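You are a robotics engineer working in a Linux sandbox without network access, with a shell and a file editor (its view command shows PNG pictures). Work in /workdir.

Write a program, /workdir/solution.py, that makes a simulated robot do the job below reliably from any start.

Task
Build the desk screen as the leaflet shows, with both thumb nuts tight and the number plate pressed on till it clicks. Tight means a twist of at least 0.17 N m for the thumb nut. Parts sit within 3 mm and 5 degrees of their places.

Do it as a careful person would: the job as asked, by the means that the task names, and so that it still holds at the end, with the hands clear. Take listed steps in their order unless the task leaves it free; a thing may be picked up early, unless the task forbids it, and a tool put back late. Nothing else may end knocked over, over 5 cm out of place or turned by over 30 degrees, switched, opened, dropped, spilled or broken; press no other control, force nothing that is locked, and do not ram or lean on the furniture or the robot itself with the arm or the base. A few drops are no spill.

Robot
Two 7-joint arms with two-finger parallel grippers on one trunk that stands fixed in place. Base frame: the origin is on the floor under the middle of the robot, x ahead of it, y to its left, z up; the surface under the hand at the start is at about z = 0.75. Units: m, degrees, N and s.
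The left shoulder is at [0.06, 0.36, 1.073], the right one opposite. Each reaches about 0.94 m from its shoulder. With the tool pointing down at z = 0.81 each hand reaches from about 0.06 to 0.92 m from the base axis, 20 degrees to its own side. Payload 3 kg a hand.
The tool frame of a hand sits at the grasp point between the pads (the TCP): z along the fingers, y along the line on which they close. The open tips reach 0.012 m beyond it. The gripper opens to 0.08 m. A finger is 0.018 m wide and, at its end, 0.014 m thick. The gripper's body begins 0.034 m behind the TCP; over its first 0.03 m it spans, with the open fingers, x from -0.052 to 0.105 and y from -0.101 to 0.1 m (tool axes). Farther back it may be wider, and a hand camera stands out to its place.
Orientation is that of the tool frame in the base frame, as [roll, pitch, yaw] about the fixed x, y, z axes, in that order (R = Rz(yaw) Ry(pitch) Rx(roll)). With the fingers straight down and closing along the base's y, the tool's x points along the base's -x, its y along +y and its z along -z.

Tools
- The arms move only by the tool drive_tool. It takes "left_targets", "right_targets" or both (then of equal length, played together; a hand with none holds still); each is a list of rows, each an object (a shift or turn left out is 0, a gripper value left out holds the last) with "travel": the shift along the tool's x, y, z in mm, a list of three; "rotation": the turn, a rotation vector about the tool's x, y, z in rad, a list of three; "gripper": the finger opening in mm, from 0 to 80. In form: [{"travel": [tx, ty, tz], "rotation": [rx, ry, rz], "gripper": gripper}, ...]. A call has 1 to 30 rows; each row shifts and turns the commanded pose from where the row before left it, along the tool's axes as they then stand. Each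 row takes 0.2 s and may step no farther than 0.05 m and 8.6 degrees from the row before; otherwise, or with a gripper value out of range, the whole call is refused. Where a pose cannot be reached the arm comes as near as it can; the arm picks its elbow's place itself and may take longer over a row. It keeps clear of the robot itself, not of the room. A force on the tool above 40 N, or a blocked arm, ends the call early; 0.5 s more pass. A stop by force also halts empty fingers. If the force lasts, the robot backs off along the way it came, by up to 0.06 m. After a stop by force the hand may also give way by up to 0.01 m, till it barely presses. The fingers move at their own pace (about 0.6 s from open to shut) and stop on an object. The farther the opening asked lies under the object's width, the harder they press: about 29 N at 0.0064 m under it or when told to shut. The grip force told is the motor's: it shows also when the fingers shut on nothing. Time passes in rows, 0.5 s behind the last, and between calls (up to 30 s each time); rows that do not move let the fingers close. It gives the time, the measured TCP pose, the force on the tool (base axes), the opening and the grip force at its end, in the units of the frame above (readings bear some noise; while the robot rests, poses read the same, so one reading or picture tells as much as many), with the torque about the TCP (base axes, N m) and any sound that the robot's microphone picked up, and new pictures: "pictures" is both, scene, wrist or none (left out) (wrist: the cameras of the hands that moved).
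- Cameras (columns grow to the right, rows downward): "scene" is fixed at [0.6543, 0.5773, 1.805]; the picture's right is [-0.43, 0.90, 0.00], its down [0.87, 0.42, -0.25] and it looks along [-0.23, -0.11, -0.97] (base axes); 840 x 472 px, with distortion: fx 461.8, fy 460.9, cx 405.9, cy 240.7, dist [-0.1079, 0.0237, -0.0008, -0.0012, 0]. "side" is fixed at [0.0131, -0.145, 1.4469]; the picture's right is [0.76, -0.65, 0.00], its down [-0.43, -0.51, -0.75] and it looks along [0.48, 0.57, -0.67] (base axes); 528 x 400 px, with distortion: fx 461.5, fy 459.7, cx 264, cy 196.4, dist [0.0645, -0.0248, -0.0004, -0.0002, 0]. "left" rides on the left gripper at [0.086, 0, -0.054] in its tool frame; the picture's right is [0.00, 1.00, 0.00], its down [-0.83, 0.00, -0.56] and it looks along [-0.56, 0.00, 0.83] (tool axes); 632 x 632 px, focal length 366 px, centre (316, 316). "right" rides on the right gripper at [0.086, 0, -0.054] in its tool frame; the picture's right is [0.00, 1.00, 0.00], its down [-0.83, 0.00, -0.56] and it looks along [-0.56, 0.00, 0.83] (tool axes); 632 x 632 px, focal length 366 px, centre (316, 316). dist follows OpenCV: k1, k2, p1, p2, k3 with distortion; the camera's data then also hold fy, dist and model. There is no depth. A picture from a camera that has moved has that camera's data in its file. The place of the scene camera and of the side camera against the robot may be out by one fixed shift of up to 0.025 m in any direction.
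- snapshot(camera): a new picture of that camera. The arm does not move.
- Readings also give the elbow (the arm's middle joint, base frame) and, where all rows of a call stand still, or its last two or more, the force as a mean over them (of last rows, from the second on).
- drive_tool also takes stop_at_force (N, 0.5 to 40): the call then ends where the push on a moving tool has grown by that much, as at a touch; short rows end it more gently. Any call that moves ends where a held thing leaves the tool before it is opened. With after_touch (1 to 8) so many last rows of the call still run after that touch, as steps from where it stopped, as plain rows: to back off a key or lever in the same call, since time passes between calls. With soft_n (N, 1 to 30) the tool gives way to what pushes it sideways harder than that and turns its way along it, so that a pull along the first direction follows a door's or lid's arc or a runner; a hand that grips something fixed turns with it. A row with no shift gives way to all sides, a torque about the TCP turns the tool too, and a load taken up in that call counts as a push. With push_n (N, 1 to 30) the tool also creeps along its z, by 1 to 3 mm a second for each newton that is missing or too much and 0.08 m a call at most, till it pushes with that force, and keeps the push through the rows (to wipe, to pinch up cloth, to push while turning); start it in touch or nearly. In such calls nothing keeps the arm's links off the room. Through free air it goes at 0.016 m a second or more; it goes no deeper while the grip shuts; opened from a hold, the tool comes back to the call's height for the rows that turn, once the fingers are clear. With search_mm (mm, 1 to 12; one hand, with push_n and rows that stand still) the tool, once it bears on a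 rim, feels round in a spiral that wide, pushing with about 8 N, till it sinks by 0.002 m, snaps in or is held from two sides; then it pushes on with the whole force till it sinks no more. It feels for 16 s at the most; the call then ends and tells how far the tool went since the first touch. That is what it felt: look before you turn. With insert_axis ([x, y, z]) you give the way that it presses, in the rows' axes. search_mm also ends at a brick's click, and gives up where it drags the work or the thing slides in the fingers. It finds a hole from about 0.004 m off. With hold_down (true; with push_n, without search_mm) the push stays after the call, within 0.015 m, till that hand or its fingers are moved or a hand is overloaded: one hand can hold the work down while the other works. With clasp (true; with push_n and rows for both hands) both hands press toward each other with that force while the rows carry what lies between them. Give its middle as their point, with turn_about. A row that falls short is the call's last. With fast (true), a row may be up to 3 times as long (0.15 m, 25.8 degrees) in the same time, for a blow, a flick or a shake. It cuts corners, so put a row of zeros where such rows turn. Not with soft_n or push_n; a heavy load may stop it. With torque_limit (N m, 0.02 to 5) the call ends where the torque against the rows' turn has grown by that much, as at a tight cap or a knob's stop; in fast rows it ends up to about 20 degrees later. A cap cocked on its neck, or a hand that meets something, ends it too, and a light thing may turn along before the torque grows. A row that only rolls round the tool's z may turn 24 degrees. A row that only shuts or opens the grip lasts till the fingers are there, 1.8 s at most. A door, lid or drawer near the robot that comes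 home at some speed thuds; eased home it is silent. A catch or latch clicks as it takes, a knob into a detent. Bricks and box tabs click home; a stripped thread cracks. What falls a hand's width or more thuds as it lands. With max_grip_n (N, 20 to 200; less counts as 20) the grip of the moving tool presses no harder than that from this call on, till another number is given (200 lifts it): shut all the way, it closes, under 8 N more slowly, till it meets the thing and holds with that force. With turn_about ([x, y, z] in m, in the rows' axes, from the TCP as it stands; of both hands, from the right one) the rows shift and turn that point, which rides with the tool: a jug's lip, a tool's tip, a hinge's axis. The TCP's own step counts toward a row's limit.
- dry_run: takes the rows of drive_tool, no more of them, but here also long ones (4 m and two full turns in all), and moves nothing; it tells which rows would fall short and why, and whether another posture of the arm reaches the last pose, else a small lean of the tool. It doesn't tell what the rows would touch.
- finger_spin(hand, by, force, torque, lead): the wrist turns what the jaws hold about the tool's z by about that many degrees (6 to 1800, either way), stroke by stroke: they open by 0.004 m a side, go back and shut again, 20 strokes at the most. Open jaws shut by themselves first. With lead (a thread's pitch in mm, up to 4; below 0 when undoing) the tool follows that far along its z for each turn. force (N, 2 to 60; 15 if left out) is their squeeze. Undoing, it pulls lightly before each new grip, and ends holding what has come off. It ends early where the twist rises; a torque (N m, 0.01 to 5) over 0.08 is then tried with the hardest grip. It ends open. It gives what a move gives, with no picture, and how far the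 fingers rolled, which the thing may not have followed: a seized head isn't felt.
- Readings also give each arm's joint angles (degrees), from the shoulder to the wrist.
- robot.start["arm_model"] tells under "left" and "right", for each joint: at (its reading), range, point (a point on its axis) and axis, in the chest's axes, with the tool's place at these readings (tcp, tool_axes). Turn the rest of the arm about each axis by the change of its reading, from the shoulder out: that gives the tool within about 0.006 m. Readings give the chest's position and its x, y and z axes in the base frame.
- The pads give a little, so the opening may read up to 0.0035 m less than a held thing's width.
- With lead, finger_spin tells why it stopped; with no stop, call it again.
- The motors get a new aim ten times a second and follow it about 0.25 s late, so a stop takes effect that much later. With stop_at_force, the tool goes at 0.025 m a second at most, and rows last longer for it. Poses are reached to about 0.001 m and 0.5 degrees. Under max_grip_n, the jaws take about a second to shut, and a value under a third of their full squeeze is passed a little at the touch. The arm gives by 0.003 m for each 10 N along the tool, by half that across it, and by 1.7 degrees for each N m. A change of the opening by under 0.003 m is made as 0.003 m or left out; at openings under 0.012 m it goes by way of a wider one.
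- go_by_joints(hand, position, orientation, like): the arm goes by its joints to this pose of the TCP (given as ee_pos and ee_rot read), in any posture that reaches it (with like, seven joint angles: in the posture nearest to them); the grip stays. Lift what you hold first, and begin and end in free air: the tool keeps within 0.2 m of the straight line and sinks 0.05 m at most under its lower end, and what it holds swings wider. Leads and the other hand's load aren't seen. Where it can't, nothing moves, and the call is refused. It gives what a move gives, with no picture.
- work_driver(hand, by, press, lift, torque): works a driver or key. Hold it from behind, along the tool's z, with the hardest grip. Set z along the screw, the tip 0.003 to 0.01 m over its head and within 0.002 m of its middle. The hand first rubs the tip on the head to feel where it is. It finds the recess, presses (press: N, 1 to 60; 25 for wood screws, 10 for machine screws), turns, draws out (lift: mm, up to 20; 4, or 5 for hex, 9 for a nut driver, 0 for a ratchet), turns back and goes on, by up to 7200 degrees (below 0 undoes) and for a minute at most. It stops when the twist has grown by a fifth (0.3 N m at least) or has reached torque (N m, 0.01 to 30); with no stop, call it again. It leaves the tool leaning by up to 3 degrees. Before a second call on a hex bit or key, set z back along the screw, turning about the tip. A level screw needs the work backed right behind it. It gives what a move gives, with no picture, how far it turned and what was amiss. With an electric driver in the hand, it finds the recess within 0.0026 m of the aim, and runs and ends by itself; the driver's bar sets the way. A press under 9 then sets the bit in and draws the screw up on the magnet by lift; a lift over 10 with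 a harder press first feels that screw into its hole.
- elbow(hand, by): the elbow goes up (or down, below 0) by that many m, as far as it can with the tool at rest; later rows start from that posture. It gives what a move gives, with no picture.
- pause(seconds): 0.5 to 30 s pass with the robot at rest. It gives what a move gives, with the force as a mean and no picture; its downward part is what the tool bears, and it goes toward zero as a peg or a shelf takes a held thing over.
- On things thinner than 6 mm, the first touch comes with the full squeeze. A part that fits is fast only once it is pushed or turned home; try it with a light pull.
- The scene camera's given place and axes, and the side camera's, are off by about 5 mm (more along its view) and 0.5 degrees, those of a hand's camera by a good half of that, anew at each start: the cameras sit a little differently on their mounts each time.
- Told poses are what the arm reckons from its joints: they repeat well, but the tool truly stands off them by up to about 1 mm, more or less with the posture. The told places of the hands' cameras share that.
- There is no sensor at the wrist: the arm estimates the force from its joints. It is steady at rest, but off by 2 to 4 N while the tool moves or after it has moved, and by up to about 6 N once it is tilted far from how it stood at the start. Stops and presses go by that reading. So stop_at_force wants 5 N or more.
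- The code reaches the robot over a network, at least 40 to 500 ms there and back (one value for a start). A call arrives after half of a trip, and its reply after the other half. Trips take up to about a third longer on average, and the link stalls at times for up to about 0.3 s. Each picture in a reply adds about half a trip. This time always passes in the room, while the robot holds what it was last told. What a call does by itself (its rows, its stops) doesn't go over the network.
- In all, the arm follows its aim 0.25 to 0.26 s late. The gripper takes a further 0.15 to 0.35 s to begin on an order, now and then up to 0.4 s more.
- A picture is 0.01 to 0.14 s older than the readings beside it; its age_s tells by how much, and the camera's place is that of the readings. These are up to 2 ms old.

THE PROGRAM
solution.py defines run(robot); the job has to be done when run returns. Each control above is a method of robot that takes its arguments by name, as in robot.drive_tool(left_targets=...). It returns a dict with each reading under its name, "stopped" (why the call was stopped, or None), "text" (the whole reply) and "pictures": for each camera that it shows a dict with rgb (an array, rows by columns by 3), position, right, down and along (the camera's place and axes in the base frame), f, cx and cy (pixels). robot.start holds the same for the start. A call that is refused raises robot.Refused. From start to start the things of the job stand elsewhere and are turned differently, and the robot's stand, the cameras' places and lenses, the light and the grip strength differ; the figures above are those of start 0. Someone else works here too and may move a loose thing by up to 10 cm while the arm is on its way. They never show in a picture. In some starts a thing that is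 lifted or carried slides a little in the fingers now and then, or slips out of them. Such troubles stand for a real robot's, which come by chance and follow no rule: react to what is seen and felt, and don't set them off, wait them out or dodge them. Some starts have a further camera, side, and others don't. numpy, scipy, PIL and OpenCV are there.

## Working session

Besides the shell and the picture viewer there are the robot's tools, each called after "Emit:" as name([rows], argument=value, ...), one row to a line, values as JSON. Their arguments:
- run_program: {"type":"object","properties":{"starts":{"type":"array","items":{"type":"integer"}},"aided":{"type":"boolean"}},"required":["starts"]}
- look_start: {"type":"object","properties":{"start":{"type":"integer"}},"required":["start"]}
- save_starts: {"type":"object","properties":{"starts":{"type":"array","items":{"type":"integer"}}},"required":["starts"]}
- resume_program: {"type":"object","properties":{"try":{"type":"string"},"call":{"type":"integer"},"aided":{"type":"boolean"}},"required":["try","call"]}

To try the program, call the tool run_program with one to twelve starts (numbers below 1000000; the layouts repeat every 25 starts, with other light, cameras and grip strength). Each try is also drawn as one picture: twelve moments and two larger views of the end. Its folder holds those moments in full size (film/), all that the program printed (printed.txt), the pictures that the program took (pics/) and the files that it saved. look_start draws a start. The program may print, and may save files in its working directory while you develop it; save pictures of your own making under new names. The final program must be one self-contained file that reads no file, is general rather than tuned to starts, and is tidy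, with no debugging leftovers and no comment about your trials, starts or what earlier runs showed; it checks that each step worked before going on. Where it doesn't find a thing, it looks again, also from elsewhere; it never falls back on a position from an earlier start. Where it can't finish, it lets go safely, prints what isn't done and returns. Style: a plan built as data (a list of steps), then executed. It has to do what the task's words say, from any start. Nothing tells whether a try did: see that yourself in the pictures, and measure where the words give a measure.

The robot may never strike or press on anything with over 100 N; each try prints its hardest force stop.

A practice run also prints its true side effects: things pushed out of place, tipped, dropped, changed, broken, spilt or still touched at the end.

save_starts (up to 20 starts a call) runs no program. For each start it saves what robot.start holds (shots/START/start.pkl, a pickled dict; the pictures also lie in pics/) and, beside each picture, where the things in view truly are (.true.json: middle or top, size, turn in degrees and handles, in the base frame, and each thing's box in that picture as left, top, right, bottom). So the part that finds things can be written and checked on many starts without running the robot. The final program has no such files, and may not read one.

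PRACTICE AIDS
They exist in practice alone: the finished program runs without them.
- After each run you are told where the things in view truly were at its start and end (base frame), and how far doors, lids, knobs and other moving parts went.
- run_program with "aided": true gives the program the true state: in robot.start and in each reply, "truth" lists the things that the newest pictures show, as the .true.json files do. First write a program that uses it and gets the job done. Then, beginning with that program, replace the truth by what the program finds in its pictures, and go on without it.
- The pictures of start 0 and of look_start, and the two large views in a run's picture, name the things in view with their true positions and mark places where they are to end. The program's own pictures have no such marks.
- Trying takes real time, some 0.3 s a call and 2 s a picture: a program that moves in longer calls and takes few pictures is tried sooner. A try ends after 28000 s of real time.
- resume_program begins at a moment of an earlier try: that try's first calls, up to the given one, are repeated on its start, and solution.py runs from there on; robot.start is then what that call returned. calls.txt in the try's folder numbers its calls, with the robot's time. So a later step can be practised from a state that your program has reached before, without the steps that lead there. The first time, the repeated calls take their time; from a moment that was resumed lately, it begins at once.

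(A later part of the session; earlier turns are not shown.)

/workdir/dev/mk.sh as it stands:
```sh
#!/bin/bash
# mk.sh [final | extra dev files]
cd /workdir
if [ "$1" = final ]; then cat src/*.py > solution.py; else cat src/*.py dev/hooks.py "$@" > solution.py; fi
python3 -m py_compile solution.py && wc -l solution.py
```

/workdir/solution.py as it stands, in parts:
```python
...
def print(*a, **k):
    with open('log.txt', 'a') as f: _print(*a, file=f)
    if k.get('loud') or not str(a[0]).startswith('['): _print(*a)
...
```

Emit:
resume_program(try="050_start189914", call=77)

```text
start 189914: the program ran to its end; ended at 431 s after 51 calls; force stops 0; side effects: none; picture: runs/052_start189914/film.png
truly, at the start (base frame, m): screen foot middle [0.461, 0.028, 0.769], turned 173.0 degrees; grooved post middle [0.594, -0.154, 0.862], turned -104.0 degrees; grooved post middle [0.671, -0.173, 0.862], turned -14.0 degrees; pin board middle [0.465, 0.375, 0.804], turned -17.0 degrees; joining rail middle [0.435, 0.275, 0.782], turned -17.0 degrees; frosted pane middle [0.45, 0.323, 0.787], turned -17.0 degrees; top rail middle [0.54, -0.243, 0.777], turned -14.0 degrees; thumb nut middle [0.532, -0.193, 0.779], turned -104.0 degrees; thumb nut middle [0.62, -0.215, 0.78], turned -104.0 degrees; number plate middle [0.482, -0.126, 0.792], turned -14.0 degrees; fittings board middle [0.554, -0.19, 0.761], turned -104.0 degrees; screen leaflet middle [0.743, 0.346, 0.883], turned -90.0 degrees; light switch rocker middle [0.885, -0.2, 1.193], turned to 7.0 degrees (shut -7.0, open 7.0); panel stand middle [0.451, 0.327, 0.761], turned -107.0 degrees
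truly, at the end (base frame, m): screen foot middle [0.461, 0.028, 0.769], turned 173.0 degrees; grooved post middle [0.61, 0.01, 0.869], turned 173.0 degrees; grooved post middle [0.313, 0.047, 0.869], turned -7.0 degrees; pin board middle [0.462, 0.028, 0.838], turned -7.0 degrees; joining rail middle [0.462, 0.028, 0.893], turned -7.0 degrees; frosted pane middle [0.449, 0.322, 0.787], turned -17.0 degrees; top rail middle [0.54, -0.243, 0.777], turned -14.0 degrees; thumb nut middle [0.532, -0.193, 0.779], turned -104.0 degrees; thumb nut middle [0.62, -0.215, 0.78], turned -104.0 degrees; number plate middle [0.482, -0.126, 0.792], turned -14.0 degrees; fittings board middle [0.554, -0.19, 0.761], turned -104.0 degrees; panel stand middle [0.451, 0.327, 0.761], turned -107.0 degrees; screen leaflet middle [0.743, 0.346, 0.883], turned -90.0 degrees
truly, parts that move: light switch rocker turns from -7 (shut) to 7 (open) degrees: 7 at the start, 7 to 7 on the way, 7 at the end
While trying to pin: slipped
done
```

Emit:
resume_program(try="050_start189914", call=90)

```text
start 189914: the program ran to its end; ended at 482 s after 51 calls; force stops 0; side effects: none; picture: runs/053_start189914/film.png
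truly, at the start (base frame, m): screen foot middle [0.461, 0.028, 0.769], turned 173.0 degrees; grooved post middle [0.594, -0.154, 0.862], turned -104.0 degrees; grooved post middle [0.671, -0.173, 0.862], turned -14.0 degrees; pin board middle [0.465, 0.375, 0.804], turned -17.0 degrees; joining rail middle [0.435, 0.275, 0.782], turned -17.0 degrees; frosted pane middle [0.45, 0.323, 0.787], turned -17.0 degrees; top rail middle [0.54, -0.243, 0.777], turned -14.0 degrees; thumb nut middle [0.532, -0.193, 0.779], turned -104.0 degrees; thumb nut middle [0.62, -0.215, 0.78], turned -104.0 degrees; number plate middle [0.482, -0.126, 0.792], turned -14.0 degrees; fittings board middle [0.554, -0.19, 0.761], turned -104.0 degrees; screen leaflet middle [0.743, 0.346, 0.883], turned -90.0 degrees; light switch rocker middle [0.885, -0.2, 1.193], turned to 7.0 degrees (shut -7.0, open 7.0); panel stand middle [0.451, 0.327, 0.761], turned -107.0 degrees
truly, at the end (base frame, m): screen foot middle [0.461, 0.028, 0.769], turned 173.0 degrees; grooved post middle [0.61, 0.01, 0.869], turned 173.0 degrees; grooved post middle [0.313, 0.047, 0.869], turned -7.0 degrees; pin board middle [0.462, 0.029, 0.838], turned -7.0 degrees; joining rail middle [0.462, 0.028, 0.893], turned -7.0 degrees; frosted pane middle [0.449, 0.321, 0.787], turned -17.0 degrees; top rail middle [0.54, -0.243, 0.777], turned -14.0 degrees; thumb nut middle [0.532, -0.193, 0.779], turned -104.0 degrees; thumb nut middle [0.62, -0.215, 0.78], turned -104.0 degrees; number plate middle [0.482, -0.126, 0.792], turned -14.0 degrees; fittings board middle [0.554, -0.19, 0.761], turned -104.0 degrees; panel stand middle [0.45, 0.326, 0.761], turned -107.0 degrees; screen leaflet middle [0.743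, 0.346, 0.883], turned -90.0 degrees
truly, parts that move: light switch rocker turns from -7 (shut) to 7 (open) degrees: 7 at the start, 7 to 7 on the way, 7 at the end
While trying to pin: slipped
done
```

```bash
cd /workdir && for r in 052 053; do grep -v "HELD\|weigh" runs/${r}_start189914/log.txt | grep -v "q0.[0-5]" | head -24 | cut -c1-170; echo; done; sed -n 35,130p dev/hooks.py | cut -c1-200
```

```text
[ 271.8 #0] TROUBLE Trouble slipped
While trying to pin: slipped
[ 273.5 #1] grip 80.0 80.0 0.1 [ 1.1  1.  -0.1]
[ 276.9 #2] locate pin board  [3] q0.63 moved [-0.12  2.46 -0.41  0.49  0.12  0.28] [458.11 369.04 771.59] y-16.78 t0.51
[ 276.9 #2] TRANSFER pin board left 45 place [ 0.  0. 38.] grip [ 0.  0. 76.] 0
[ 276.9 #2] calibrated left [ 2.35  2.68  1.02  0.23 -0.08 -0.1 ]
[ 289.2 #3] locate first post  [4] q0.79 moved [-0.37 -0.09 -0.   -0.02  0.05  0.2 ] [609.26   9.32 762.47] y173.02 t0.24
[ 293.9 #4] locate second post  [5] q0.87 moved [-0.71 -0.35  0.35 -0.13  0.21  0.51] [312.47  47.   761.93] y-8.12 t0.01
[ 299.6 #5] locate pin board  [6] q0.91 moved [ 1.79  0.24 -0.46 -0.05 -0.03 -0.05] [467.5  375.35 753.78] y-16.81 t7.45
[ 299.6 #5] locate pin board  [6] q0.92 moved [-0.03 -0.07 -0.11  0.01 -0.01  0.01] [467.46 375.31 753.66] y-16.81 t7.46
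[ 308.7 #7] locate pin board  [7] q0.83 moved [-2.43 -1.81  0.01 -0.99 -0.05  0.07] [464.61 374.29 753.43] y-16.74 t6.47
[ 310.7 #8] settle [ 0.38  0.26 -0.24]
[ 314.5 #9] feel False miss [ 0.85  0.12 -0.61 -0.27  0.02 -0.09] F [-0.1 -0.5 -0.3] T [-0.01, 0.11, 0.15] q [ -5   7   2 155 -26  16   5]
[ 315.7 #10] grip 0 12.1 39.2 [-0.6  0.2  1.1]
[ 318.3 #11] feel False miss [ 0.35  0.52 -0.61 -0.27  0.02 -0.09] F [-1.   0.2 -1.3] T [-0.13, 0.05, -0.19] q [ -5   2   4 156 -20  20   1]
[ 318.3 #11] slid_by pin board -1.5
[ 333.2 #15] locate foot  [9] q0.86 moved [-0.41  1.04  0.21  0.46  0.07  0.18] [460.62  28.11 749.72] y-7.33 t0.47
[ 336.8 #17] locate foot  [10] q0.87 moved [-0.32  1.02  0.14  0.47  0.06  0.17] [460.7   28.08 749.64] y-7.34 t0.47
[ 339.8 #18] settle [-0.04  0.01 -0.45 -0.04 -0.03 -0.32]
[ 341.8 #19] feel False miss [-0.02  0.59 -0.09 -0.3   0.01 -0.01] F [1.2 0.3 1.1] T [-0.23, 0.14, 0.16] q [ 12  -2  27 128   1  54  31]
[ 342.6 #20] locate foot  [11] q0.87 moved [-0.29  0.95  0.21  0.45  0.05  0.15] [460.72  28.   749.72] y-7.36 t0.45
[ 351.5 #21] TEXT stopped in row 19 (left hand): the force on the tool changed by as much as was asked; the commanded pose now lies on the row's line, as far along as the
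[ 351.5 #21] feel True miss [ 0.68 -0.11  4.31  0.1  -0.04  0.09] F [-0.3  3.   2.7] T [-0.47, -0.44, 0.23] q [ 15  17  23 133 -13  32  42]
[ 351.5 #21] LOWERED pin board [ 1.02  0.1  -0.02  0.1  -0.01  0.09] [-0.3  3.   2.7]

[ 321.8 #0] TROUBLE Trouble slipped
While trying to pin: slipped
[ 323.6 #1] grip 80.0 79.69999999999999 0.0 [-1.2  1.4 -0.5]
[ 328.0 #2] locate pin board  [3] q0.65 moved [ 5.5   4.61  0.02  1.1  -0.07 -0.13] [471.45 377.47 754.83] y-16.77 t8.60
[ 328.0 #2] locate pin board  [3] q0.90 moved [ 1.55 -0.16 -0.09 -0.24  0.09 -0.04] [464.73 368.78 760.68] y-16.70 t24.44
[ 328.0 #2] TRANSFER pin board left 45 place [ 0.  0. 38.] grip [ 0.  0. 76.] 0
[ 328.0 #2] calibrated left [ 2.35  2.68  1.02  0.23 -0.08 -0.1 ]
[ 338.9 #3] locate first post  [4] q0.81 moved [-0.48  0.22 -0.08  0.06  0.09  0.34] [609.32   9.   762.4 ] y173.16 t0.23
[ 343.4 #4] locate second post  [5] q0.68 moved [-0.22 -0.31 -0.14 -0.1   0.09 -0.1 ] [312.96  46.97 761.44] y-8.73 t0.12
[ 359.6 #7] locate pin board  [7] q0.78 moved [-1.88  1.57  0.58  0.62  0.16 -0.07] [463.41 371.92 760.53] y-16.77 t23.04
[ 361.7 #8] settle [0.14 0.45 0.96]
[ 365.5 #9] feel False miss [ 0.33  0.43  0.16 -0.16 -0.04 -0.06] F [0.7 1.8 0.5] T [-0.3, -0.1, 0.03] q [ 11  13 -21 143  39  43 -60]
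[ 366.6 #10] grip 0 11.799999999999999 39.0 [0.3 1.3 2.1]
[ 369.2 #11] feel False miss [-0.07 -0.27  0.26 -0.16 -0.04 -0.06] F [-0.3  0.7 -1.6] T [-0.3, -0.18, -0.1] q [ 11   8 -22 144  35  45 -56]
[ 369.2 #11] slid_by pin board -0.6
[ 385.2 #16] locate foot  [9] q0.87 moved [-0.63  1.22  0.38  0.43  0.15  0.27] [460.42  28.31 749.88] y-7.24 t0.45
[ 388.7 #18] locate foot  [10] q0.87 moved [-0.53  1.22  0.29  0.43  0.14  0.27] [460.52  28.3  749.79] y-7.24 t0.45
[ 395.6 #21] settle [ 0.65  0.09 -0.15  0.63 -0.07  0.45]
[ 397.8 #22] feel False miss [ 0.24 -0.07 -0.85  0.38 -0.17 -0.03] F [-0.8  0.5  2.1] T [-0.02, 0.03, 0.05] q [ 24  -2  16 127   0  55  32]
[ 398.6 #23] locate foot  [11] q0.87 moved [-0.52  1.27  0.25  0.45  0.12  0.26] [460.54  28.35 749.76] y-7.25 t0.46
[ 408.1 #24] TEXT stopped in row 21 (left hand): the force on the tool changed by as much as was asked; the commanded pose now lies on the row's line, as far along as the
[ 408.1 #24] feel True miss [ 0.64  0.03  3.85  0.3  -0.05 -0.03] F [-0.5  2.3  3.3] T [-0.1, 0.44, -0.04] q [ 25  16  14 133  -8  32  38]
[ 408.1 #24] LOWERED pin board [ 0.85  0.51  0.11  0.3  -0.04 -0.03] [-0.5  2.3  3.3]
[ 409.2 #25] grip 26 26.0 0.1 [-0.5  1.8  1.5]

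    if reply.get('truth'):
        for o in reply['truth']:
            if 'size' not in o: continue
            old = DEV.setdefault('truth', {}).setdefault(o['name'], [])
            c = np.array(o['centre']) * 1000
            if not any(np.linalg.norm(c - x) < 2.5 for x in old):
                old.append(c)
                if DEV['calls'] > 1: print(clock(), 'truth', o['name'], c, o['yaw'], o['tilt'])
_wrap(Cell, 'note', _note)
def _view(r, self):
    DEV['n'] += 1; r.id = DEV['n']
    c = self.cell
    state = {n: (None if p.pose is None else (p.pose.p, p.pose.R), p.floor, p.holder.hand if p.holder else None, p.fitted, p.board) for n, p in c.parts.items()}
    pic = c.reading.get('pictures', {}).get(self.hand)
    if pic is not None and DEV['save']:
        cv2.imwrite(f'v{r.id:03d}.png', pic['rgb'][:, :, ::-1])
        pickle.dump({'pic': {k: v for k, v in pic.items() if k != 'rgb'}, 'hand': self.hand, 'tools': {h: (t.p, t.R) for h, t in r.tools.items()}, 'opening': r.opening, 'mount': (self.mount.p, self.mo
_wrap(Arm, 'view', _view)
_locate = locate
def locate(views, part, others, *a, **k):
    was = part.pose; r = _locate(views, part, others, *a, **k)
    print(clock(), 'locate', part.name, 'HELD' if part.holder else '', [v.id for v in views], f'q{r:.2f}', 'moved', part.pose.step_from(was, pivot_of(part)), fmt(part.pose))
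    return r
_wrap(Cell, 'weigh_board', lambda r, self, view, board, guess: print(clock(), 'weigh', board.name, view.id, f'q{r:.2f}', fmt(board.pose)))
_wrap(Cell, 'calibrate', lambda r, self, arm: None if getattr(arm, 'said', 0) or setattr(arm, 'said', 1) else print(clock(), 'calibrated', arm.hand, arm.mount.step_from(CAMERA)))
_wrap(Arm, 'grip', lambda r, self, opening: print(clock(), 'grip', opening, self.opening, self.cell.reading[self.hand + '_finger_force'], self.force))
_wrap(Arm, 'feel', lambda r, self, goal, *a, **k: print(clock(), 'feel', r, 'miss', self.pose.minus(goal), 'F', self.force, 'T', self.cell.reading[self.hand + '_ft_torque'], 'q', np.round(self.cell.re
_wrap(Arm, 'settle', lambda r, self, goal, points, *a, **k: print(clock(), 'settle', (self.pose(points) - goal(points)).ravel()))
_trouble = Trouble.__init__
def _tr(self, *a): print(clock(), 'TROUBLE', type(self).__name__, *a); _trouble(self, *a)
Trouble.__init__ = _tr

_wrap(globals(), 'best_transfer', lambda r, cell, part: print(clock(), 'TRANSFER', part.name, r.arm.hand, round(r.ease), 'place', r.place.p, 'grip', r.grip.p, round(180 - r.grip.tilt)))
_wrap(globals(), 'lower', lambda r, cell, arm, *a: print(clock(), 'LOWERED', arm.held.name, (arm.pose @ arm.held.pose).step_from(r), arm.force))
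_wrap(globals(), 'carry_out', lambda r, cell, step: print(clock(), 'STEP', step.what, r, cell.retries))
_wrap(Arm, 'twist', lambda r, self, *a, **k: print(clock(), 'twist', a, k, r and r[:70], round(heading(self.pose), 1), np.round(self.cell.reading[self.hand + '_joint angles']).astype(int)))
_wrap(Arm, 'square_up', lambda r, self, tool: print(clock(), 'SQUARED', self.hand, round(self.limb_room(tool, [(p.shape, p.pose) for p in self.cell.standing()])), np.round(self.cell.reading[self.hand 
_sq = Arm.travel
def _travel(self, goal, **k):
    _sq(self, goal, **k)
    if abs(goal.p[2] - self.CRUISE - 60) < 1e-6: print(clock(), 'before square', np.round(self.cell.reading[self.hand + '_joint angles']).astype(int))
Arm.travel = _travel
import traceback
for _n, _s in enumerate(PLAN):
    def _job(cell, part, _j=_s.job):
        try: return _j(cell, part)
        except Trouble: raise
        except Exception: print('EXCEPTION', traceback.format_exc()); raise
    PLAN[_n] = Step(_s.what, _job, _s.part, _s.attempts)
_wrap(globals(), 'slid_by', lambda r, cell, view, part: print(clock(), 'slid_by', part.name, round(r, 1)))
_wrap(globals(), 'sits_badly', lambda r, cell, view, part: print(clock(), 'sits_badly', r, part.pose.p))
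_wrap(globals(), 'thread_takes', lambda r, cell, arm: print(clock(), 'thread_takes', r, arm.pose.p))
_support = support
def support(views, part, others, axes=(0, 1)):
    r = _support(views, part, others, axes)
    if axes == (2,): print(clock(), 'height', part.name, round(r, 2), part.pose.p[2] - part.floor)
    return r

_su = stand_up
def stand_up(cell, lying):
    try: _su(cell, lying); print('stood up', lying.name)
    except Trouble: raise
    except Exception: print('EXCEPTION', traceback.format_exc()); raise
_wrap(globals(), 'height_over_rail', lambda r, cell, arm: print(clock(), 'RAIL_LIFT', round(r, 1), 'v', arm.last_view.id, arm.pose.p, arm.force, 'askew', round(wrap(heading(arm.pose) - cell.foot.pose.
_wrap(globals(), 'holds_pull', lambda r, cell, arm: print(clock(), 'HOLDS_PULL', r, arm.pose.p))
```

```bash
cd /workdir && cp -r src dev/src_v10 && dev/mk.sh final && awk 'length>120' solution.py; grep -n "open(\|pickle\|imwrite\|truth\|DEV\|print(" solution.py; python3 -m pyflakes solution.py 2>&1 | head; python3 - <<'EOT'
import ast,re
s=open('/workdir/solution.py').read()
t=ast.parse(s)
names=[n.name for n in ast.walk(t) if isinstance(n,(ast.FunctionDef,ast.ClassDef))]
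for n in t.body:
    if isinstance(n,ast.Assign):
        names+=[x.id for x in ast.walk(n) if isinstance(x,ast.Name) and isinstance(x.ctx,ast.Store)]
print('unused:',[n for n in set(names) if len(re.findall(r'\b'+n+r'\b',s))<2 and not n.startswith('__')])
EOT
grep -n "#" solution.py | grep -v "# -----" | cut -c1-150
```

```text
1922 solution.py
1902:            print(f'While trying to {step.what}: {trouble}')
1920:            print('Not done:', '; '.join(left.what for left in PLAN[index:-1]) or step.what)
1922:    print('The desk screen is built.')
python3.13: No module named pyflakes
unused: []
241:LEANINGS = {PIN_BOARD: ((1.6, 0.2, 7.5), (3.9, 6.7, 24.2)), PANE: ((0.7, 0.3, 6),)}     # in their slots: y, z, roll
249:    board: str = None       # the board that it comes on
250:    home: Pose = None       # its place on that board
251:    place: Pose = None      # its place on the foot; the same with the foot turned half round will do too
252:    entry: float = 0.0      # how far over that place it meets what guides it
253:    grasp: float = 0.0      # height of the TCP over its underside
254:    width: float = 0.0      # its width between the pads
255:    lean: float = 0.03      # how far from upright it may stand
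257:    floor: float = TABLE    # height of its underside while it stands
258:    origin: Pose = None     # where it was picked up
261:    strayed: bool = False   # whether it has to be looked for
674:    GIRTH = 62.0    # radius of the wrist and the forearm
1458:TIGHT = 0.28        # N m on a thumb nut, well over the 0.17 that it must have
1579:            lying.pose = lying.pose @ flat(0, 0, 0, 180)    # its underside faces the spot where it came down
```

Emit:
run_program(starts=[400,402,404,406,408,410,412,414,416,418,420,422])

```text
start 400: the program ran to its end; ended at 1092 s after 256 calls; force stops 0; side effects: none; picture: runs/054_start400/film.png
truly, at the start (base frame, m): screen foot middle [0.499, 0.481, 0.769], turned 60.0 degrees; grooved post middle [0.501, 0.201, 0.862], turned -93.0 degrees; grooved post middle [0.581, 0.198, 0.862], turned -3.0 degrees; pin board middle [0.453, 0.842, 0.804], turned 11.0 degrees; joining rail middle [0.473, 0.739, 0.782], turned 11.0 degrees; frosted pane middle [0.464, 0.788, 0.787], turned 11.0 degrees; top rail middle [0.466, 0.103, 0.777], turned -3.0 degrees; thumb nut middle [0.448, 0.151, 0.779], turned -93.0 degrees; thumb nut middle [0.538, 0.146, 0.78], turned -93.0 degrees; number plate middle [0.386, 0.207, 0.792], turned -3.0 degrees; fittings board middle [0.469, 0.158, 0.761], turned -93.0 degrees; light switch rocker middle [0.885, 0.15, 1.193], turned to 7.0 degrees (shut -7.0, open 7.0)
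truly, at the end (base frame, m): screen foot middle [0.499, 0.481, 0.769], turned 60.0 degrees; grooved post middle [0.425, 0.35, 0.869], turned 59.0 degrees; grooved post middle [0.573, 0.611, 0.869], turned -120.0 degrees; pin board middle [0.499, 0.481, 0.838], turned 61.0 degrees; joining rail middle [0.499, 0.481, 0.893], turned 61.0 degrees; frosted pane middle [0.499, 0.481, 0.927], turned 61.0 degrees; top rail middle [0.499, 0.48, 0.963], turned 61.0 degrees; thumb nut middle [0.423, 0.347, 0.975], turned -19.0 degrees; thumb nut middle [0.575, 0.615, 0.975], turned -48.0 degrees; number plate middle [0.499, 0.48, 0.988], turned 61.0 degrees; panel stand middle [0.463, 0.793, 0.761], turned -79.0 degrees
truly, parts that move: light switch rocker turns from -7 (shut) to 7 (open) degrees: 7 at the start, 7 to 7 on the way, 7 at the end
While trying to slide the frosted pane into the joining rail: the frosted pane slipped out of the fingers
The desk screen is built.

start 402: the program ran to its end; ended at 1030 s after 228 calls; force stops 0; side effects: none; picture: runs/054_start402/film.png
truly, at the start (base frame, m): screen foot middle [0.513, 0.467, 0.769], turned -19.0 degrees; grooved post middle [0.57, 0.147, 0.862], turned -100.0 degrees; grooved post middle [0.649, 0.133, 0.862], turned -10.0 degrees; pin board middle [0.503, 0.8, 0.804], turned 13.0 degrees; joining rail middle [0.526, 0.698, 0.782], turned 13.0 degrees; frosted pane middle [0.515, 0.746, 0.787], turned 13.0 degrees; top rail middle [0.523, 0.053, 0.777], turned -10.0 degrees; thumb nut middle [0.512, 0.103, 0.779], turned -100.0 degrees; thumb nut middle [0.601, 0.087, 0.78], turned -100.0 degrees; number plate middle [0.457, 0.166, 0.792], turned -10.0 degrees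; fittings board middle [0.533, 0.107, 0.761], turned -100.0 degrees; panel stand middle [0.514, 0.751, 0.761], turned -77.0 degrees
truly, at the end (base frame, m): screen foot middle [0.513, 0.467, 0.769], turned -19.0 degrees; grooved post middle [0.371, 0.515, 0.87], turned -20.0 degrees; grooved post middle [0.655, 0.419, 0.87], turned 160.0 degrees; pin board middle [0.513, 0.467, 0.838], turned -19.0 degrees; joining rail middle [0.513, 0.467, 0.893], turned -19.0 degrees; frosted pane middle [0.513, 0.467, 0.927], turned -19.0 degrees; top rail middle [0.513, 0.467, 0.963], turned -18.0 degrees; thumb nut middle [0.659, 0.418, 0.975], turned 76.0 degrees; thumb nut middle [0.367, 0.517, 0.975], turned 13.0 degrees; number plate middle [0.513, 0.467, 0.988], turned -19.0 degrees; panel stand middle [0.514, 0.751, 0.761], turned -77.0 degrees
The desk screen is built.

start 404: the program ran to its end; ended at 1112 s after 236 calls; force stops 0; side effects: none; picture: runs/054_start404/film.png
truly, at the start (base frame, m): screen foot middle [0.528, 0.347, 0.769], turned 3.0 degrees; grooved post middle [0.576, 0.128, 0.862], turned -111.0 degrees; grooved post middle [0.651, 0.099, 0.862], turned -21.0 degrees; pin board middle [0.534, 0.779, 0.804], turned -2.0 degrees; joining rail middle [0.531, 0.674, 0.782], turned -2.0 degrees; frosted pane middle [0.533, 0.724, 0.787], turned -2.0 degrees; top rail middle [0.512, 0.046, 0.777], turned -21.0 degrees; thumb nut middle [0.51, 0.097, 0.779], turned -111.0 degrees; thumb nut middle [0.594, 0.064, 0.78], turned -111.0 degrees; number plate middle [0.469, 0.17, 0.792], turned -21.0 degrees; fittings board middle [0.532, 0.097, 0.761], turned -111.0 degrees; light switch rocker middle [0.935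, 0.1, 1.193], turned to 7.0 degrees (shut -7.0, open 7.0); panel stand middle [0.533, 0.729, 0.761], turned -92.0 degrees
truly, at the end (base frame, m): screen foot middle [0.528, 0.347, 0.769], turned 3.0 degrees; grooved post middle [0.678, 0.355, 0.869], turned -178.0 degrees; grooved post middle [0.378, 0.338, 0.869], turned 2.0 degrees; pin board middle [0.528, 0.347, 0.838], turned 3.0 degrees; joining rail middle [0.528, 0.347, 0.893], turned 3.0 degrees; frosted pane middle [0.528, 0.347, 0.927], turned 3.0 degrees; top rail middle [0.528, 0.347, 0.963], turned 3.0 degrees; thumb nut middle [0.374, 0.338, 0.975], turned -17.0 degrees; thumb nut middle [0.682, 0.356, 0.975], turned 89.0 degrees; number plate middle [0.528, 0.347, 0.988], turned 3.0 degrees; panel stand middle [0.533, 0.729, 0.761], turned -92.0 degrees
truly, parts that move: light switch rocker turns from -7 (shut) to 7 (open) degrees: 7 at the start, 7 to 7 on the way, 7 at the end
The desk screen is built.

start 406: the program ran to its end; ended at 1053 s after 241 calls; force stops 0; side effects: none; picture: runs/054_start406/film.png
truly, at the start (base frame, m): screen foot middle [0.554, 0.376, 0.769], turned -168.0 degrees; grooved post middle [0.529, 0.179, 0.862], turned -101.0 degrees; grooved post middle [0.607, 0.163, 0.862], turned -11.0 degrees; pin board middle [0.445, 0.729, 0.804], turned -1.0 degrees; joining rail middle [0.443, 0.624, 0.782], turned -1.0 degrees; frosted pane middle [0.444, 0.674, 0.787], turned -1.0 degrees; top rail middle [0.479, 0.087, 0.777], turned -11.0 degrees; thumb nut middle [0.469, 0.137, 0.779], turned -101.0 degrees; thumb nut middle [0.557, 0.119, 0.78], turned -101.0 degrees; number plate middle [0.416, 0.201, 0.792], turned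 -11.0 degrees; fittings board middle [0.49, 0.141, 0.761], turned -101.0 degrees; panel stand middle [0.444, 0.679, 0.761], turned -91.0 degrees
truly, at the end (base frame, m): screen foot middle [0.554, 0.376, 0.769], turned -168.0 degrees; grooved post middle [0.407, 0.346, 0.869], turned 11.0 degrees; grooved post middle [0.701, 0.406, 0.869], turned -169.0 degrees; pin board middle [0.554, 0.376, 0.838], turned 12.0 degrees; joining rail middle [0.554, 0.376, 0.893], turned 12.0 degrees; frosted pane middle [0.553, 0.376, 0.927], turned 12.0 degrees; top rail middle [0.553, 0.377, 0.963], turned 12.0 degrees; thumb nut middle [0.705, 0.407, 0.975], turned 81.0 degrees; thumb nut middle [0.403, 0.345, 0.975], turned -13.0 degrees; number plate middle [0.553, 0.377, 0.988], turned 11.0 degrees; panel stand middle [0.444, 0.679, 0.761], turned -91.0 degrees
The desk screen is built.

start 408: the program ran to its end; ended at 1203 s after 279 calls; force stops 0; side effects: none; picture: runs/054_start408/film.png
truly, at the start (base frame, m): screen foot middle [0.533, 0.094, 0.769], turned -143.0 degrees; grooved post middle [0.658, -0.185, 0.862], turned -110.0 degrees; grooved post middle [0.733, -0.212, 0.862], turned -20.0 degrees; pin board middle [0.499, 0.429, 0.804], turned -6.0 degrees; joining rail middle [0.488, 0.324, 0.782], turned -6.0 degrees; frosted pane middle [0.493, 0.374, 0.787], turned -6.0 degrees; top rail middle [0.596, -0.269, 0.777], turned -20.0 degrees; thumb nut middle [0.593, -0.218, 0.779], turned -110.0 degrees; thumb nut middle [0.678, -0.248, 0.78], turned -110.0 degrees; number plate middle [0.55, -0.146, 0.792], turned -20.0 degrees; light switch rocker middle [0.935, -0.25, 1.193], turned to 7.0 degrees (shut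 -7.0, open 7.0); fittings board middle [0.615, -0.217, 0.761], turned -110.0 degrees; screen leaflet middle [0.825, 0.33, 0.883], turned -90.0 degrees; panel stand middle [0.494, 0.379, 0.761], turned -96.0 degrees
truly, at the end (base frame, m): screen foot middle [0.504, 0.065, 0.769], turned -155.0 degrees; grooved post middle [0.64, 0.129, 0.87], turned -156.0 degrees; grooved post middle [0.368, 0.001, 0.87], turned 24.0 degrees; pin board middle [0.504, 0.065, 0.838], turned 25.0 degrees; joining rail middle [0.504, 0.065, 0.893], turned 25.0 degrees; frosted pane middle [0.504, 0.065, 0.927], turned 25.0 degrees; top rail middle [0.504, 0.065, 0.963], turned 25.0 degrees; thumb nut middle [0.643, 0.13, 0.975], turned -7.0 degrees; thumb nut middle [0.365, -0.001, 0.975], turned 121.0 degrees; number plate middle [0.504, 0.065, 0.988], turned 25.0 degrees; panel stand middle [0.494, 0.378, 0.761], turned -96.0 degrees
truly, parts that move: light switch rocker turns from -7 (shut) to 7 (open) degrees: 7 at the start, 7 to 7 on the way, 7 at the end
The desk screen is built.

start 410: the program ran to its end; ended at 1057 s after 243 calls; force stops 0; side effects: none; picture: runs/054_start410/film.png
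truly, at the start (base frame, m): screen foot middle [0.478, 0.068, 0.769], turned 24.0 degrees; grooved post middle [0.621, -0.15, 0.862], turned -91.0 degrees; grooved post middle [0.701, -0.151, 0.862], turned -1.0 degrees; pin board middle [0.438, 0.452, 0.804], turned 6.0 degrees; joining rail middle [0.448, 0.348, 0.782], turned 6.0 degrees; frosted pane middle [0.443, 0.398, 0.787], turned 6.0 degrees; top rail middle [0.59, -0.249, 0.777], turned -1.0 degrees; thumb nut middle [0.57, -0.202, 0.779], turned -91.0 degrees; thumb nut middle [0.66, -0.203, 0.78], turned -91.0 degrees; number plate middle [0.506, -0.148, 0.792], turned -1.0 degrees; fittings board middle [0.59, -0.194, 0.761], turned -91.0 degrees; screen leaflet middle [0.775, 0.38, 0.883], turned -90.0 degrees; panel stand middle [0.443, 0.402, 0.761], turned -84.0 degrees; light switch rocker middle [0.885, -0.2, 1.193], turned to 7.0 degrees (shut -7.0, open 7.0)
truly, at the end (base frame, m): screen foot middle [0.478, 0.068, 0.769], turned 24.0 degrees; grooved post middle [0.615, 0.128, 0.869], turned -157.0 degrees; grooved post middle [0.341, 0.007, 0.869], turned 23.0 degrees; pin board middle [0.478, 0.068, 0.838], turned 24.0 degrees; joining rail middle [0.478, 0.068, 0.893], turned 24.0 degrees; frosted pane middle [0.478, 0.068, 0.927], turned 24.0 degrees; top rail middle [0.478, 0.068, 0.963], turned 24.0 degrees; thumb nut middle [0.337, 0.005, 0.975], turned 127.0 degrees; thumb nut middle [0.619, 0.13, 0.975], turned -175.0 degrees; number plate middle [0.478, 0.068, 0.988], turned 24.0 degrees; panel stand middle [0.443, 0.402, 0.761], turned -84.0 degrees
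truly, parts that move: light switch rocker turns from -7 (shut) to 7 (open) degrees: 7 at the start, 7 to 7 on the way, 7 at the end
The desk screen is built.

start 412: the program ran to its end; ended at 1029 s after 237 calls; force stops 0; side effects: none; picture: runs/054_start412/film.png
truly, at the start (base frame, m): screen foot middle [0.527, 0.07, 0.769], turned 134.0 degrees; grooved post middle [0.588, -0.196, 0.862], turned -80.0 degrees; grooved post middle [0.667, -0.182, 0.862], turned 10.0 degrees; pin board middle [0.534, 0.417, 0.804], turned -16.0 degrees; joining rail middle [0.504, 0.316, 0.782], turned -16.0 degrees; frosted pane middle [0.518, 0.364, 0.787], turned -16.0 degrees; top rail middle [0.576, -0.299, 0.777], turned 10.0 degrees; thumb nut middle [0.548, -0.257, 0.779], turned -80.0 degrees; thumb nut middle [0.637, -0.241, 0.78], turned -80.0 degrees; number plate middle [0.475, -0.216, 0.792], turned 10.0 degrees; fittings board middle [0.566, -0.245, 0.761], turned -80.0 degrees; panel stand middle [0.52, 0.369, 0.761], turned -106.0 degrees; screen leaflet middle [0.825, 0.33, 0.883], turned -90.0 degrees; light switch rocker middle [0.935, -0.25, 1.193], turned to 7.0 degrees (shut -7.0, open 7.0)
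truly, at the end (base frame, m): screen foot middle [0.527, 0.07, 0.769], turned 134.0 degrees; grooved post middle [0.422, 0.178, 0.869], turned -46.0 degrees; grooved post middle [0.632, -0.037, 0.869], turned 133.0 degrees; pin board middle [0.527, 0.071, 0.838], turned -46.0 degrees; joining rail middle [0.527, 0.071, 0.893], turned -46.0 degrees; frosted pane middle [0.527, 0.07, 0.927], turned -46.0 degrees; top rail middle [0.528, 0.07, 0.963], turned -45.0 degrees; thumb nut middle [0.635, -0.04, 0.975], turned -180.0 degrees; thumb nut middle [0.419, 0.181, 0.975], turned 91.0 degrees; number plate middle [0.528, 0.07, 0.988], turned -46.0 degrees; panel stand middle [0.52, 0.369, 0.761], turned -106.0 degrees
truly, parts that move: light switch rocker turns from -7 (shut) to 7 (open) degrees: 7 at the start, 7 to 7 on the way, 7 at the end
The desk screen is built.

start 414: the program ran to its end; ended at 1050 s after 239 calls; force stops 0; side effects: none; picture: runs/054_start414/film.png
truly, at the start (base frame, m): screen foot middle [0.461, 0.028, 0.769], turned 173.0 degrees; grooved post middle [0.594, -0.154, 0.862], turned -104.0 degrees; grooved post middle [0.671, -0.173, 0.862], turned -14.0 degrees; pin board middle [0.466, 0.375, 0.804], turned -17.0 degrees; joining rail middle [0.435, 0.275, 0.782], turned -17.0 degrees; frosted pane middle [0.45, 0.322, 0.787], turned -17.0 degrees; top rail middle [0.54, -0.243, 0.777], turned -14.0 degrees; thumb nut middle [0.532, -0.193, 0.779], turned -104.0 degrees; thumb nut middle [0.62, -0.215, 0.78], turned -104.0 degrees; number plate middle [0.482, -0.126, 0.792], turned -14.0 degrees; fittings board middle [0.554, -0.19, 0.761], turned -104.0 degrees; screen leaflet middle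 [0.743, 0.345, 0.883], turned -90.0 degrees; light switch rocker middle [0.885, -0.2, 1.193], turned to 7.0 degrees (shut -7.0, open 7.0); panel stand middle [0.451, 0.327, 0.761], turned -107.0 degrees
truly, at the end (base frame, m): screen foot middle [0.461, 0.028, 0.769], turned 173.0 degrees; grooved post middle [0.61, 0.01, 0.87], turned 172.0 degrees; grooved post middle [0.313, 0.047, 0.87], turned -8.0 degrees; pin board middle [0.462, 0.028, 0.838], turned -7.0 degrees; joining rail middle [0.462, 0.028, 0.893], turned -7.0 degrees; frosted pane middle [0.462, 0.028, 0.927], turned -7.0 degrees; top rail middle [0.461, 0.029, 0.963], turned -7.0 degrees; thumb nut middle [0.614, 0.009, 0.975], turned 69.0 degrees; thumb nut middle [0.309, 0.047, 0.975], turned 132.0 degrees; number plate middle [0.461, 0.029, 0.988], turned -7.0 degrees; panel stand middle [0.451, 0.327, 0.761], turned -107.0 degrees
truly, parts that move: light switch rocker turns from -7 (shut) to 7 (open) degrees: 7 at the start, 7 to 7 on the way, 7 at the end
The desk screen is built.

start 416: the program ran to its end; ended at 1295 s after 287 calls; force stops 0; side effects: none; picture: runs/054_start416/film.png
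truly, at the start (base frame, m): screen foot middle [0.555, 0.062, 0.769], turned 86.0 degrees; grooved post middle [0.588, -0.224, 0.862], turned -101.0 degrees; grooved post middle [0.667, -0.239, 0.862], turned -11.0 degrees; pin board middle [0.49, 0.418, 0.804], turned 10.0 degrees; joining rail middle [0.509, 0.315, 0.782], turned 10.0 degrees; frosted pane middle [0.5, 0.364, 0.787], turned 10.0 degrees; top rail middle [0.54, -0.317, 0.777], turned -11.0 degrees; thumb nut middle [0.529, -0.267, 0.779], turned -101.0 degrees; thumb nut middle [0.618, -0.284, 0.78], turned -101.0 degrees; number plate middle [0.476, -0.202, 0.792], turned -11.0 degrees; screen leaflet middle [0.804, 0.225, 0.883], turned -88.0 degrees; panel stand middle [0.499, 0.369, 0.761], turned -80.0 degrees; fittings board middle [0.55, -0.263, 0.761], turned -101.0 degrees; light switch rocker middle [0.935, -0.25, 1.193], turned to 7.0 degrees (shut -7.0, open 7.0)
truly, at the end (base frame, m): screen foot middle [0.569, 0.031, 0.769], turned 104.0 degrees; grooved post middle [0.533, 0.177, 0.869], turned -77.0 degrees; grooved post middle [0.606, -0.114, 0.869], turned 103.0 degrees; pin board middle [0.569, 0.031, 0.838], turned -76.0 degrees; joining rail middle [0.569, 0.031, 0.893], turned -76.0 degrees; frosted pane middle [0.569, 0.031, 0.927], turned -76.0 degrees; top rail middle [0.569, 0.031, 0.963], turned 104.0 degrees; thumb nut middle [0.532, 0.181, 0.975], turned 71.0 degrees; thumb nut middle [0.607, -0.118, 0.975], turned 161.0 degrees; number plate middle [0.569, 0.031, 0.988], turned -76.0 degrees; panel stand middle [0.499, 0.369, 0.761], turned -80.0 degrees
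truly, parts that move: light switch rocker turns from -7 (shut) to 7 (open) degrees: 7 at the start, 7 to 7 on the way, 7 at the end
While trying to stand the second post in its socket: the second post slid in the fingers
While trying to press the number plate on till it clicks: the number plate slid in the fingers
The desk screen is built.

start 418: the program ran to its end; ended at 1249 s after 291 calls; force stops 0; side effects: none; picture: runs/054_start418/film.png
truly, at the start (base frame, m): screen foot middle [0.528, -0.06, 0.769], turned -3.0 degrees; grooved post middle [0.54, -0.166, 0.862], turned -89.0 degrees; grooved post middle [0.62, -0.165, 0.862], turned 1.0 degrees; pin board middle [0.516, 0.437, 0.804], turned 17.0 degrees; joining rail middle [0.547, 0.337, 0.782], turned 17.0 degrees; frosted pane middle [0.533, 0.384, 0.787], turned 17.0 degrees; top rail middle [0.511, -0.267, 0.777], turned 1.0 degrees; thumb nut middle [0.491, -0.22, 0.779], turned -89.0 degrees; thumb nut middle [0.581, -0.219, 0.78], turned -89.0 degrees; number plate middle [0.425, -0.168, 0.792], turned 1.0 degrees; fittings board middle [0.51, -0.212, 0.761], turned -89.0 degrees; panel stand middle [0.531, 0.389, 0.761], turned -73.0 degrees; screen leaflet middle [0.825, 0.33, 0.883], turned -90.0 degrees
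truly, at the end (base frame, m): screen foot middle [0.528, -0.03, 0.769], turned -3.0 degrees; grooved post middle [0.678, -0.038, 0.869], turned 176.0 degrees; grooved post middle [0.378, -0.023, 0.869], turned -4.0 degrees; pin board middle [0.528, -0.03, 0.838], turned -3.0 degrees; joining rail middle [0.528, -0.03, 0.893], turned -3.0 degrees; frosted pane middle [0.528, -0.03, 0.927], turned -3.0 degrees; top rail middle [0.527, -0.03, 0.963], turned -3.0 degrees; thumb nut middle [0.374, -0.023, 0.975], turned -71.0 degrees; thumb nut middle [0.682, -0.038, 0.975], turned 62.0 degrees; number plate middle [0.527, -0.03, 0.988], turned -3.0 degrees; panel stand middle [0.531, 0.389, 0.761], turned -73.0 degrees
While trying to screw the first thumb nut tight: the first thumb nut is not where it was
The desk screen is built.

start 420: the program ran to its end; ended at 1149 s after 267 calls; force stops 0; side effects: none; picture: runs/054_start420/film.png
truly, at the start (base frame, m): screen foot middle [0.601, 0.411, 0.769], turned -106.0 degrees; grooved post middle [0.617, 0.135, 0.862], turned -94.0 degrees; grooved post middle [0.697, 0.129, 0.862], turned -4.0 degrees; pin board middle [0.486, 0.768, 0.804], turned 0.0 degrees; joining rail middle [0.486, 0.663, 0.782], turned 0.0 degrees; frosted pane middle [0.486, 0.713, 0.787], turned 0.0 degrees; top rail middle [0.58, 0.037, 0.777], turned -4.0 degrees; thumb nut middle [0.563, 0.086, 0.779], turned -94.0 degrees; thumb nut middle [0.653, 0.079, 0.78], turned -94.0 degrees; number plate middle [0.502, 0.143, 0.792], turned -4.0 degrees; fittings board middle [0.584, 0.092, 0.761], turned -94.0 degrees; panel stand middle [0.486, 0.718, 0.761], turned -90.0 degrees
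truly, at the end (base frame, m): screen foot middle [0.599, 0.425, 0.769], turned -106.0 degrees; grooved post middle [0.557, 0.281, 0.869], turned 73.0 degrees; grooved post middle [0.641, 0.569, 0.869], turned -107.0 degrees; pin board middle [0.599, 0.425, 0.838], turned 74.0 degrees; joining rail middle [0.599, 0.425, 0.893], turned 74.0 degrees; frosted pane middle [0.599, 0.425, 0.927], turned 74.0 degrees; top rail middle [0.599, 0.426, 0.963], turned 74.0 degrees; thumb nut middle [0.556, 0.277, 0.975], turned 63.0 degrees; thumb nut middle [0.642, 0.573, 0.975], turned -57.0 degrees; number plate middle [0.599, 0.426, 0.988], turned 74.0 degrees; panel stand middle [0.486, 0.718, 0.761], turned -90.0 degrees
truly, parts that move: light switch rocker turns from -7 (shut) to 7 (open) degrees: 7 at the start, 7 to 7 on the way, 7 at the end
While trying to stand the first post in its socket: the first post slid in the fingers
The desk screen is built.

start 422: the program ran to its end; ended at 1081 s after 239 calls; force stops 0; side effects: none; picture: runs/054_start422/film.png
truly, at the start (base frame, m): screen foot middle [0.464, 0.438, 0.769], turned -27.0 degrees; grooved post middle [0.592, 0.23, 0.862], turned -77.0 degrees; grooved post middle [0.669, 0.249, 0.862], turned 13.0 degrees; pin board middle [0.497, 0.76, 0.804], turned -10.0 degrees; joining rail middle [0.479, 0.657, 0.782], turned -10.0 degrees; frosted pane middle [0.487, 0.706, 0.787], turned -10.0 degrees; top rail middle [0.586, 0.126, 0.777], turned 13.0 degrees; thumb nut middle [0.555, 0.167, 0.779], turned -77.0 degrees; thumb nut middle [0.643, 0.188, 0.78], turned -77.0 degrees; number plate middle [0.48, 0.203, 0.792], turned 13.0 degrees; panel stand middle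 [0.488, 0.711, 0.761], turned -100.0 degrees; fittings board middle [0.573, 0.179, 0.761], turned -77.0 degrees
truly, at the end (base frame, m): screen foot middle [0.492, 0.439, 0.769], turned -3.0 degrees; grooved post middle [0.342, 0.446, 0.87], turned -4.0 degrees; grooved post middle [0.641, 0.431, 0.87], turned 177.0 degrees; pin board middle [0.492, 0.439, 0.838], turned -3.0 degrees; joining rail middle [0.492, 0.439, 0.893], turned -3.0 degrees; frosted pane middle [0.492, 0.439, 0.927], turned -3.0 degrees; top rail middle [0.492, 0.439, 0.963], turned -3.0 degrees; thumb nut middle [0.645, 0.431, 0.976], turned 99.0 degrees; thumb nut middle [0.338, 0.446, 0.976], turned 2.0 degrees; number plate middle [0.492, 0.438, 0.988], turned -3.0 degrees; panel stand middle [0.488, 0.711, 0.761], turned -100.0 degrees
truly, parts that move: light switch rocker turns from -7 (shut) to 7 (open) degrees: 7 at the start, 7 to 7 on the way, 7 at the end
The desk screen is built.
```

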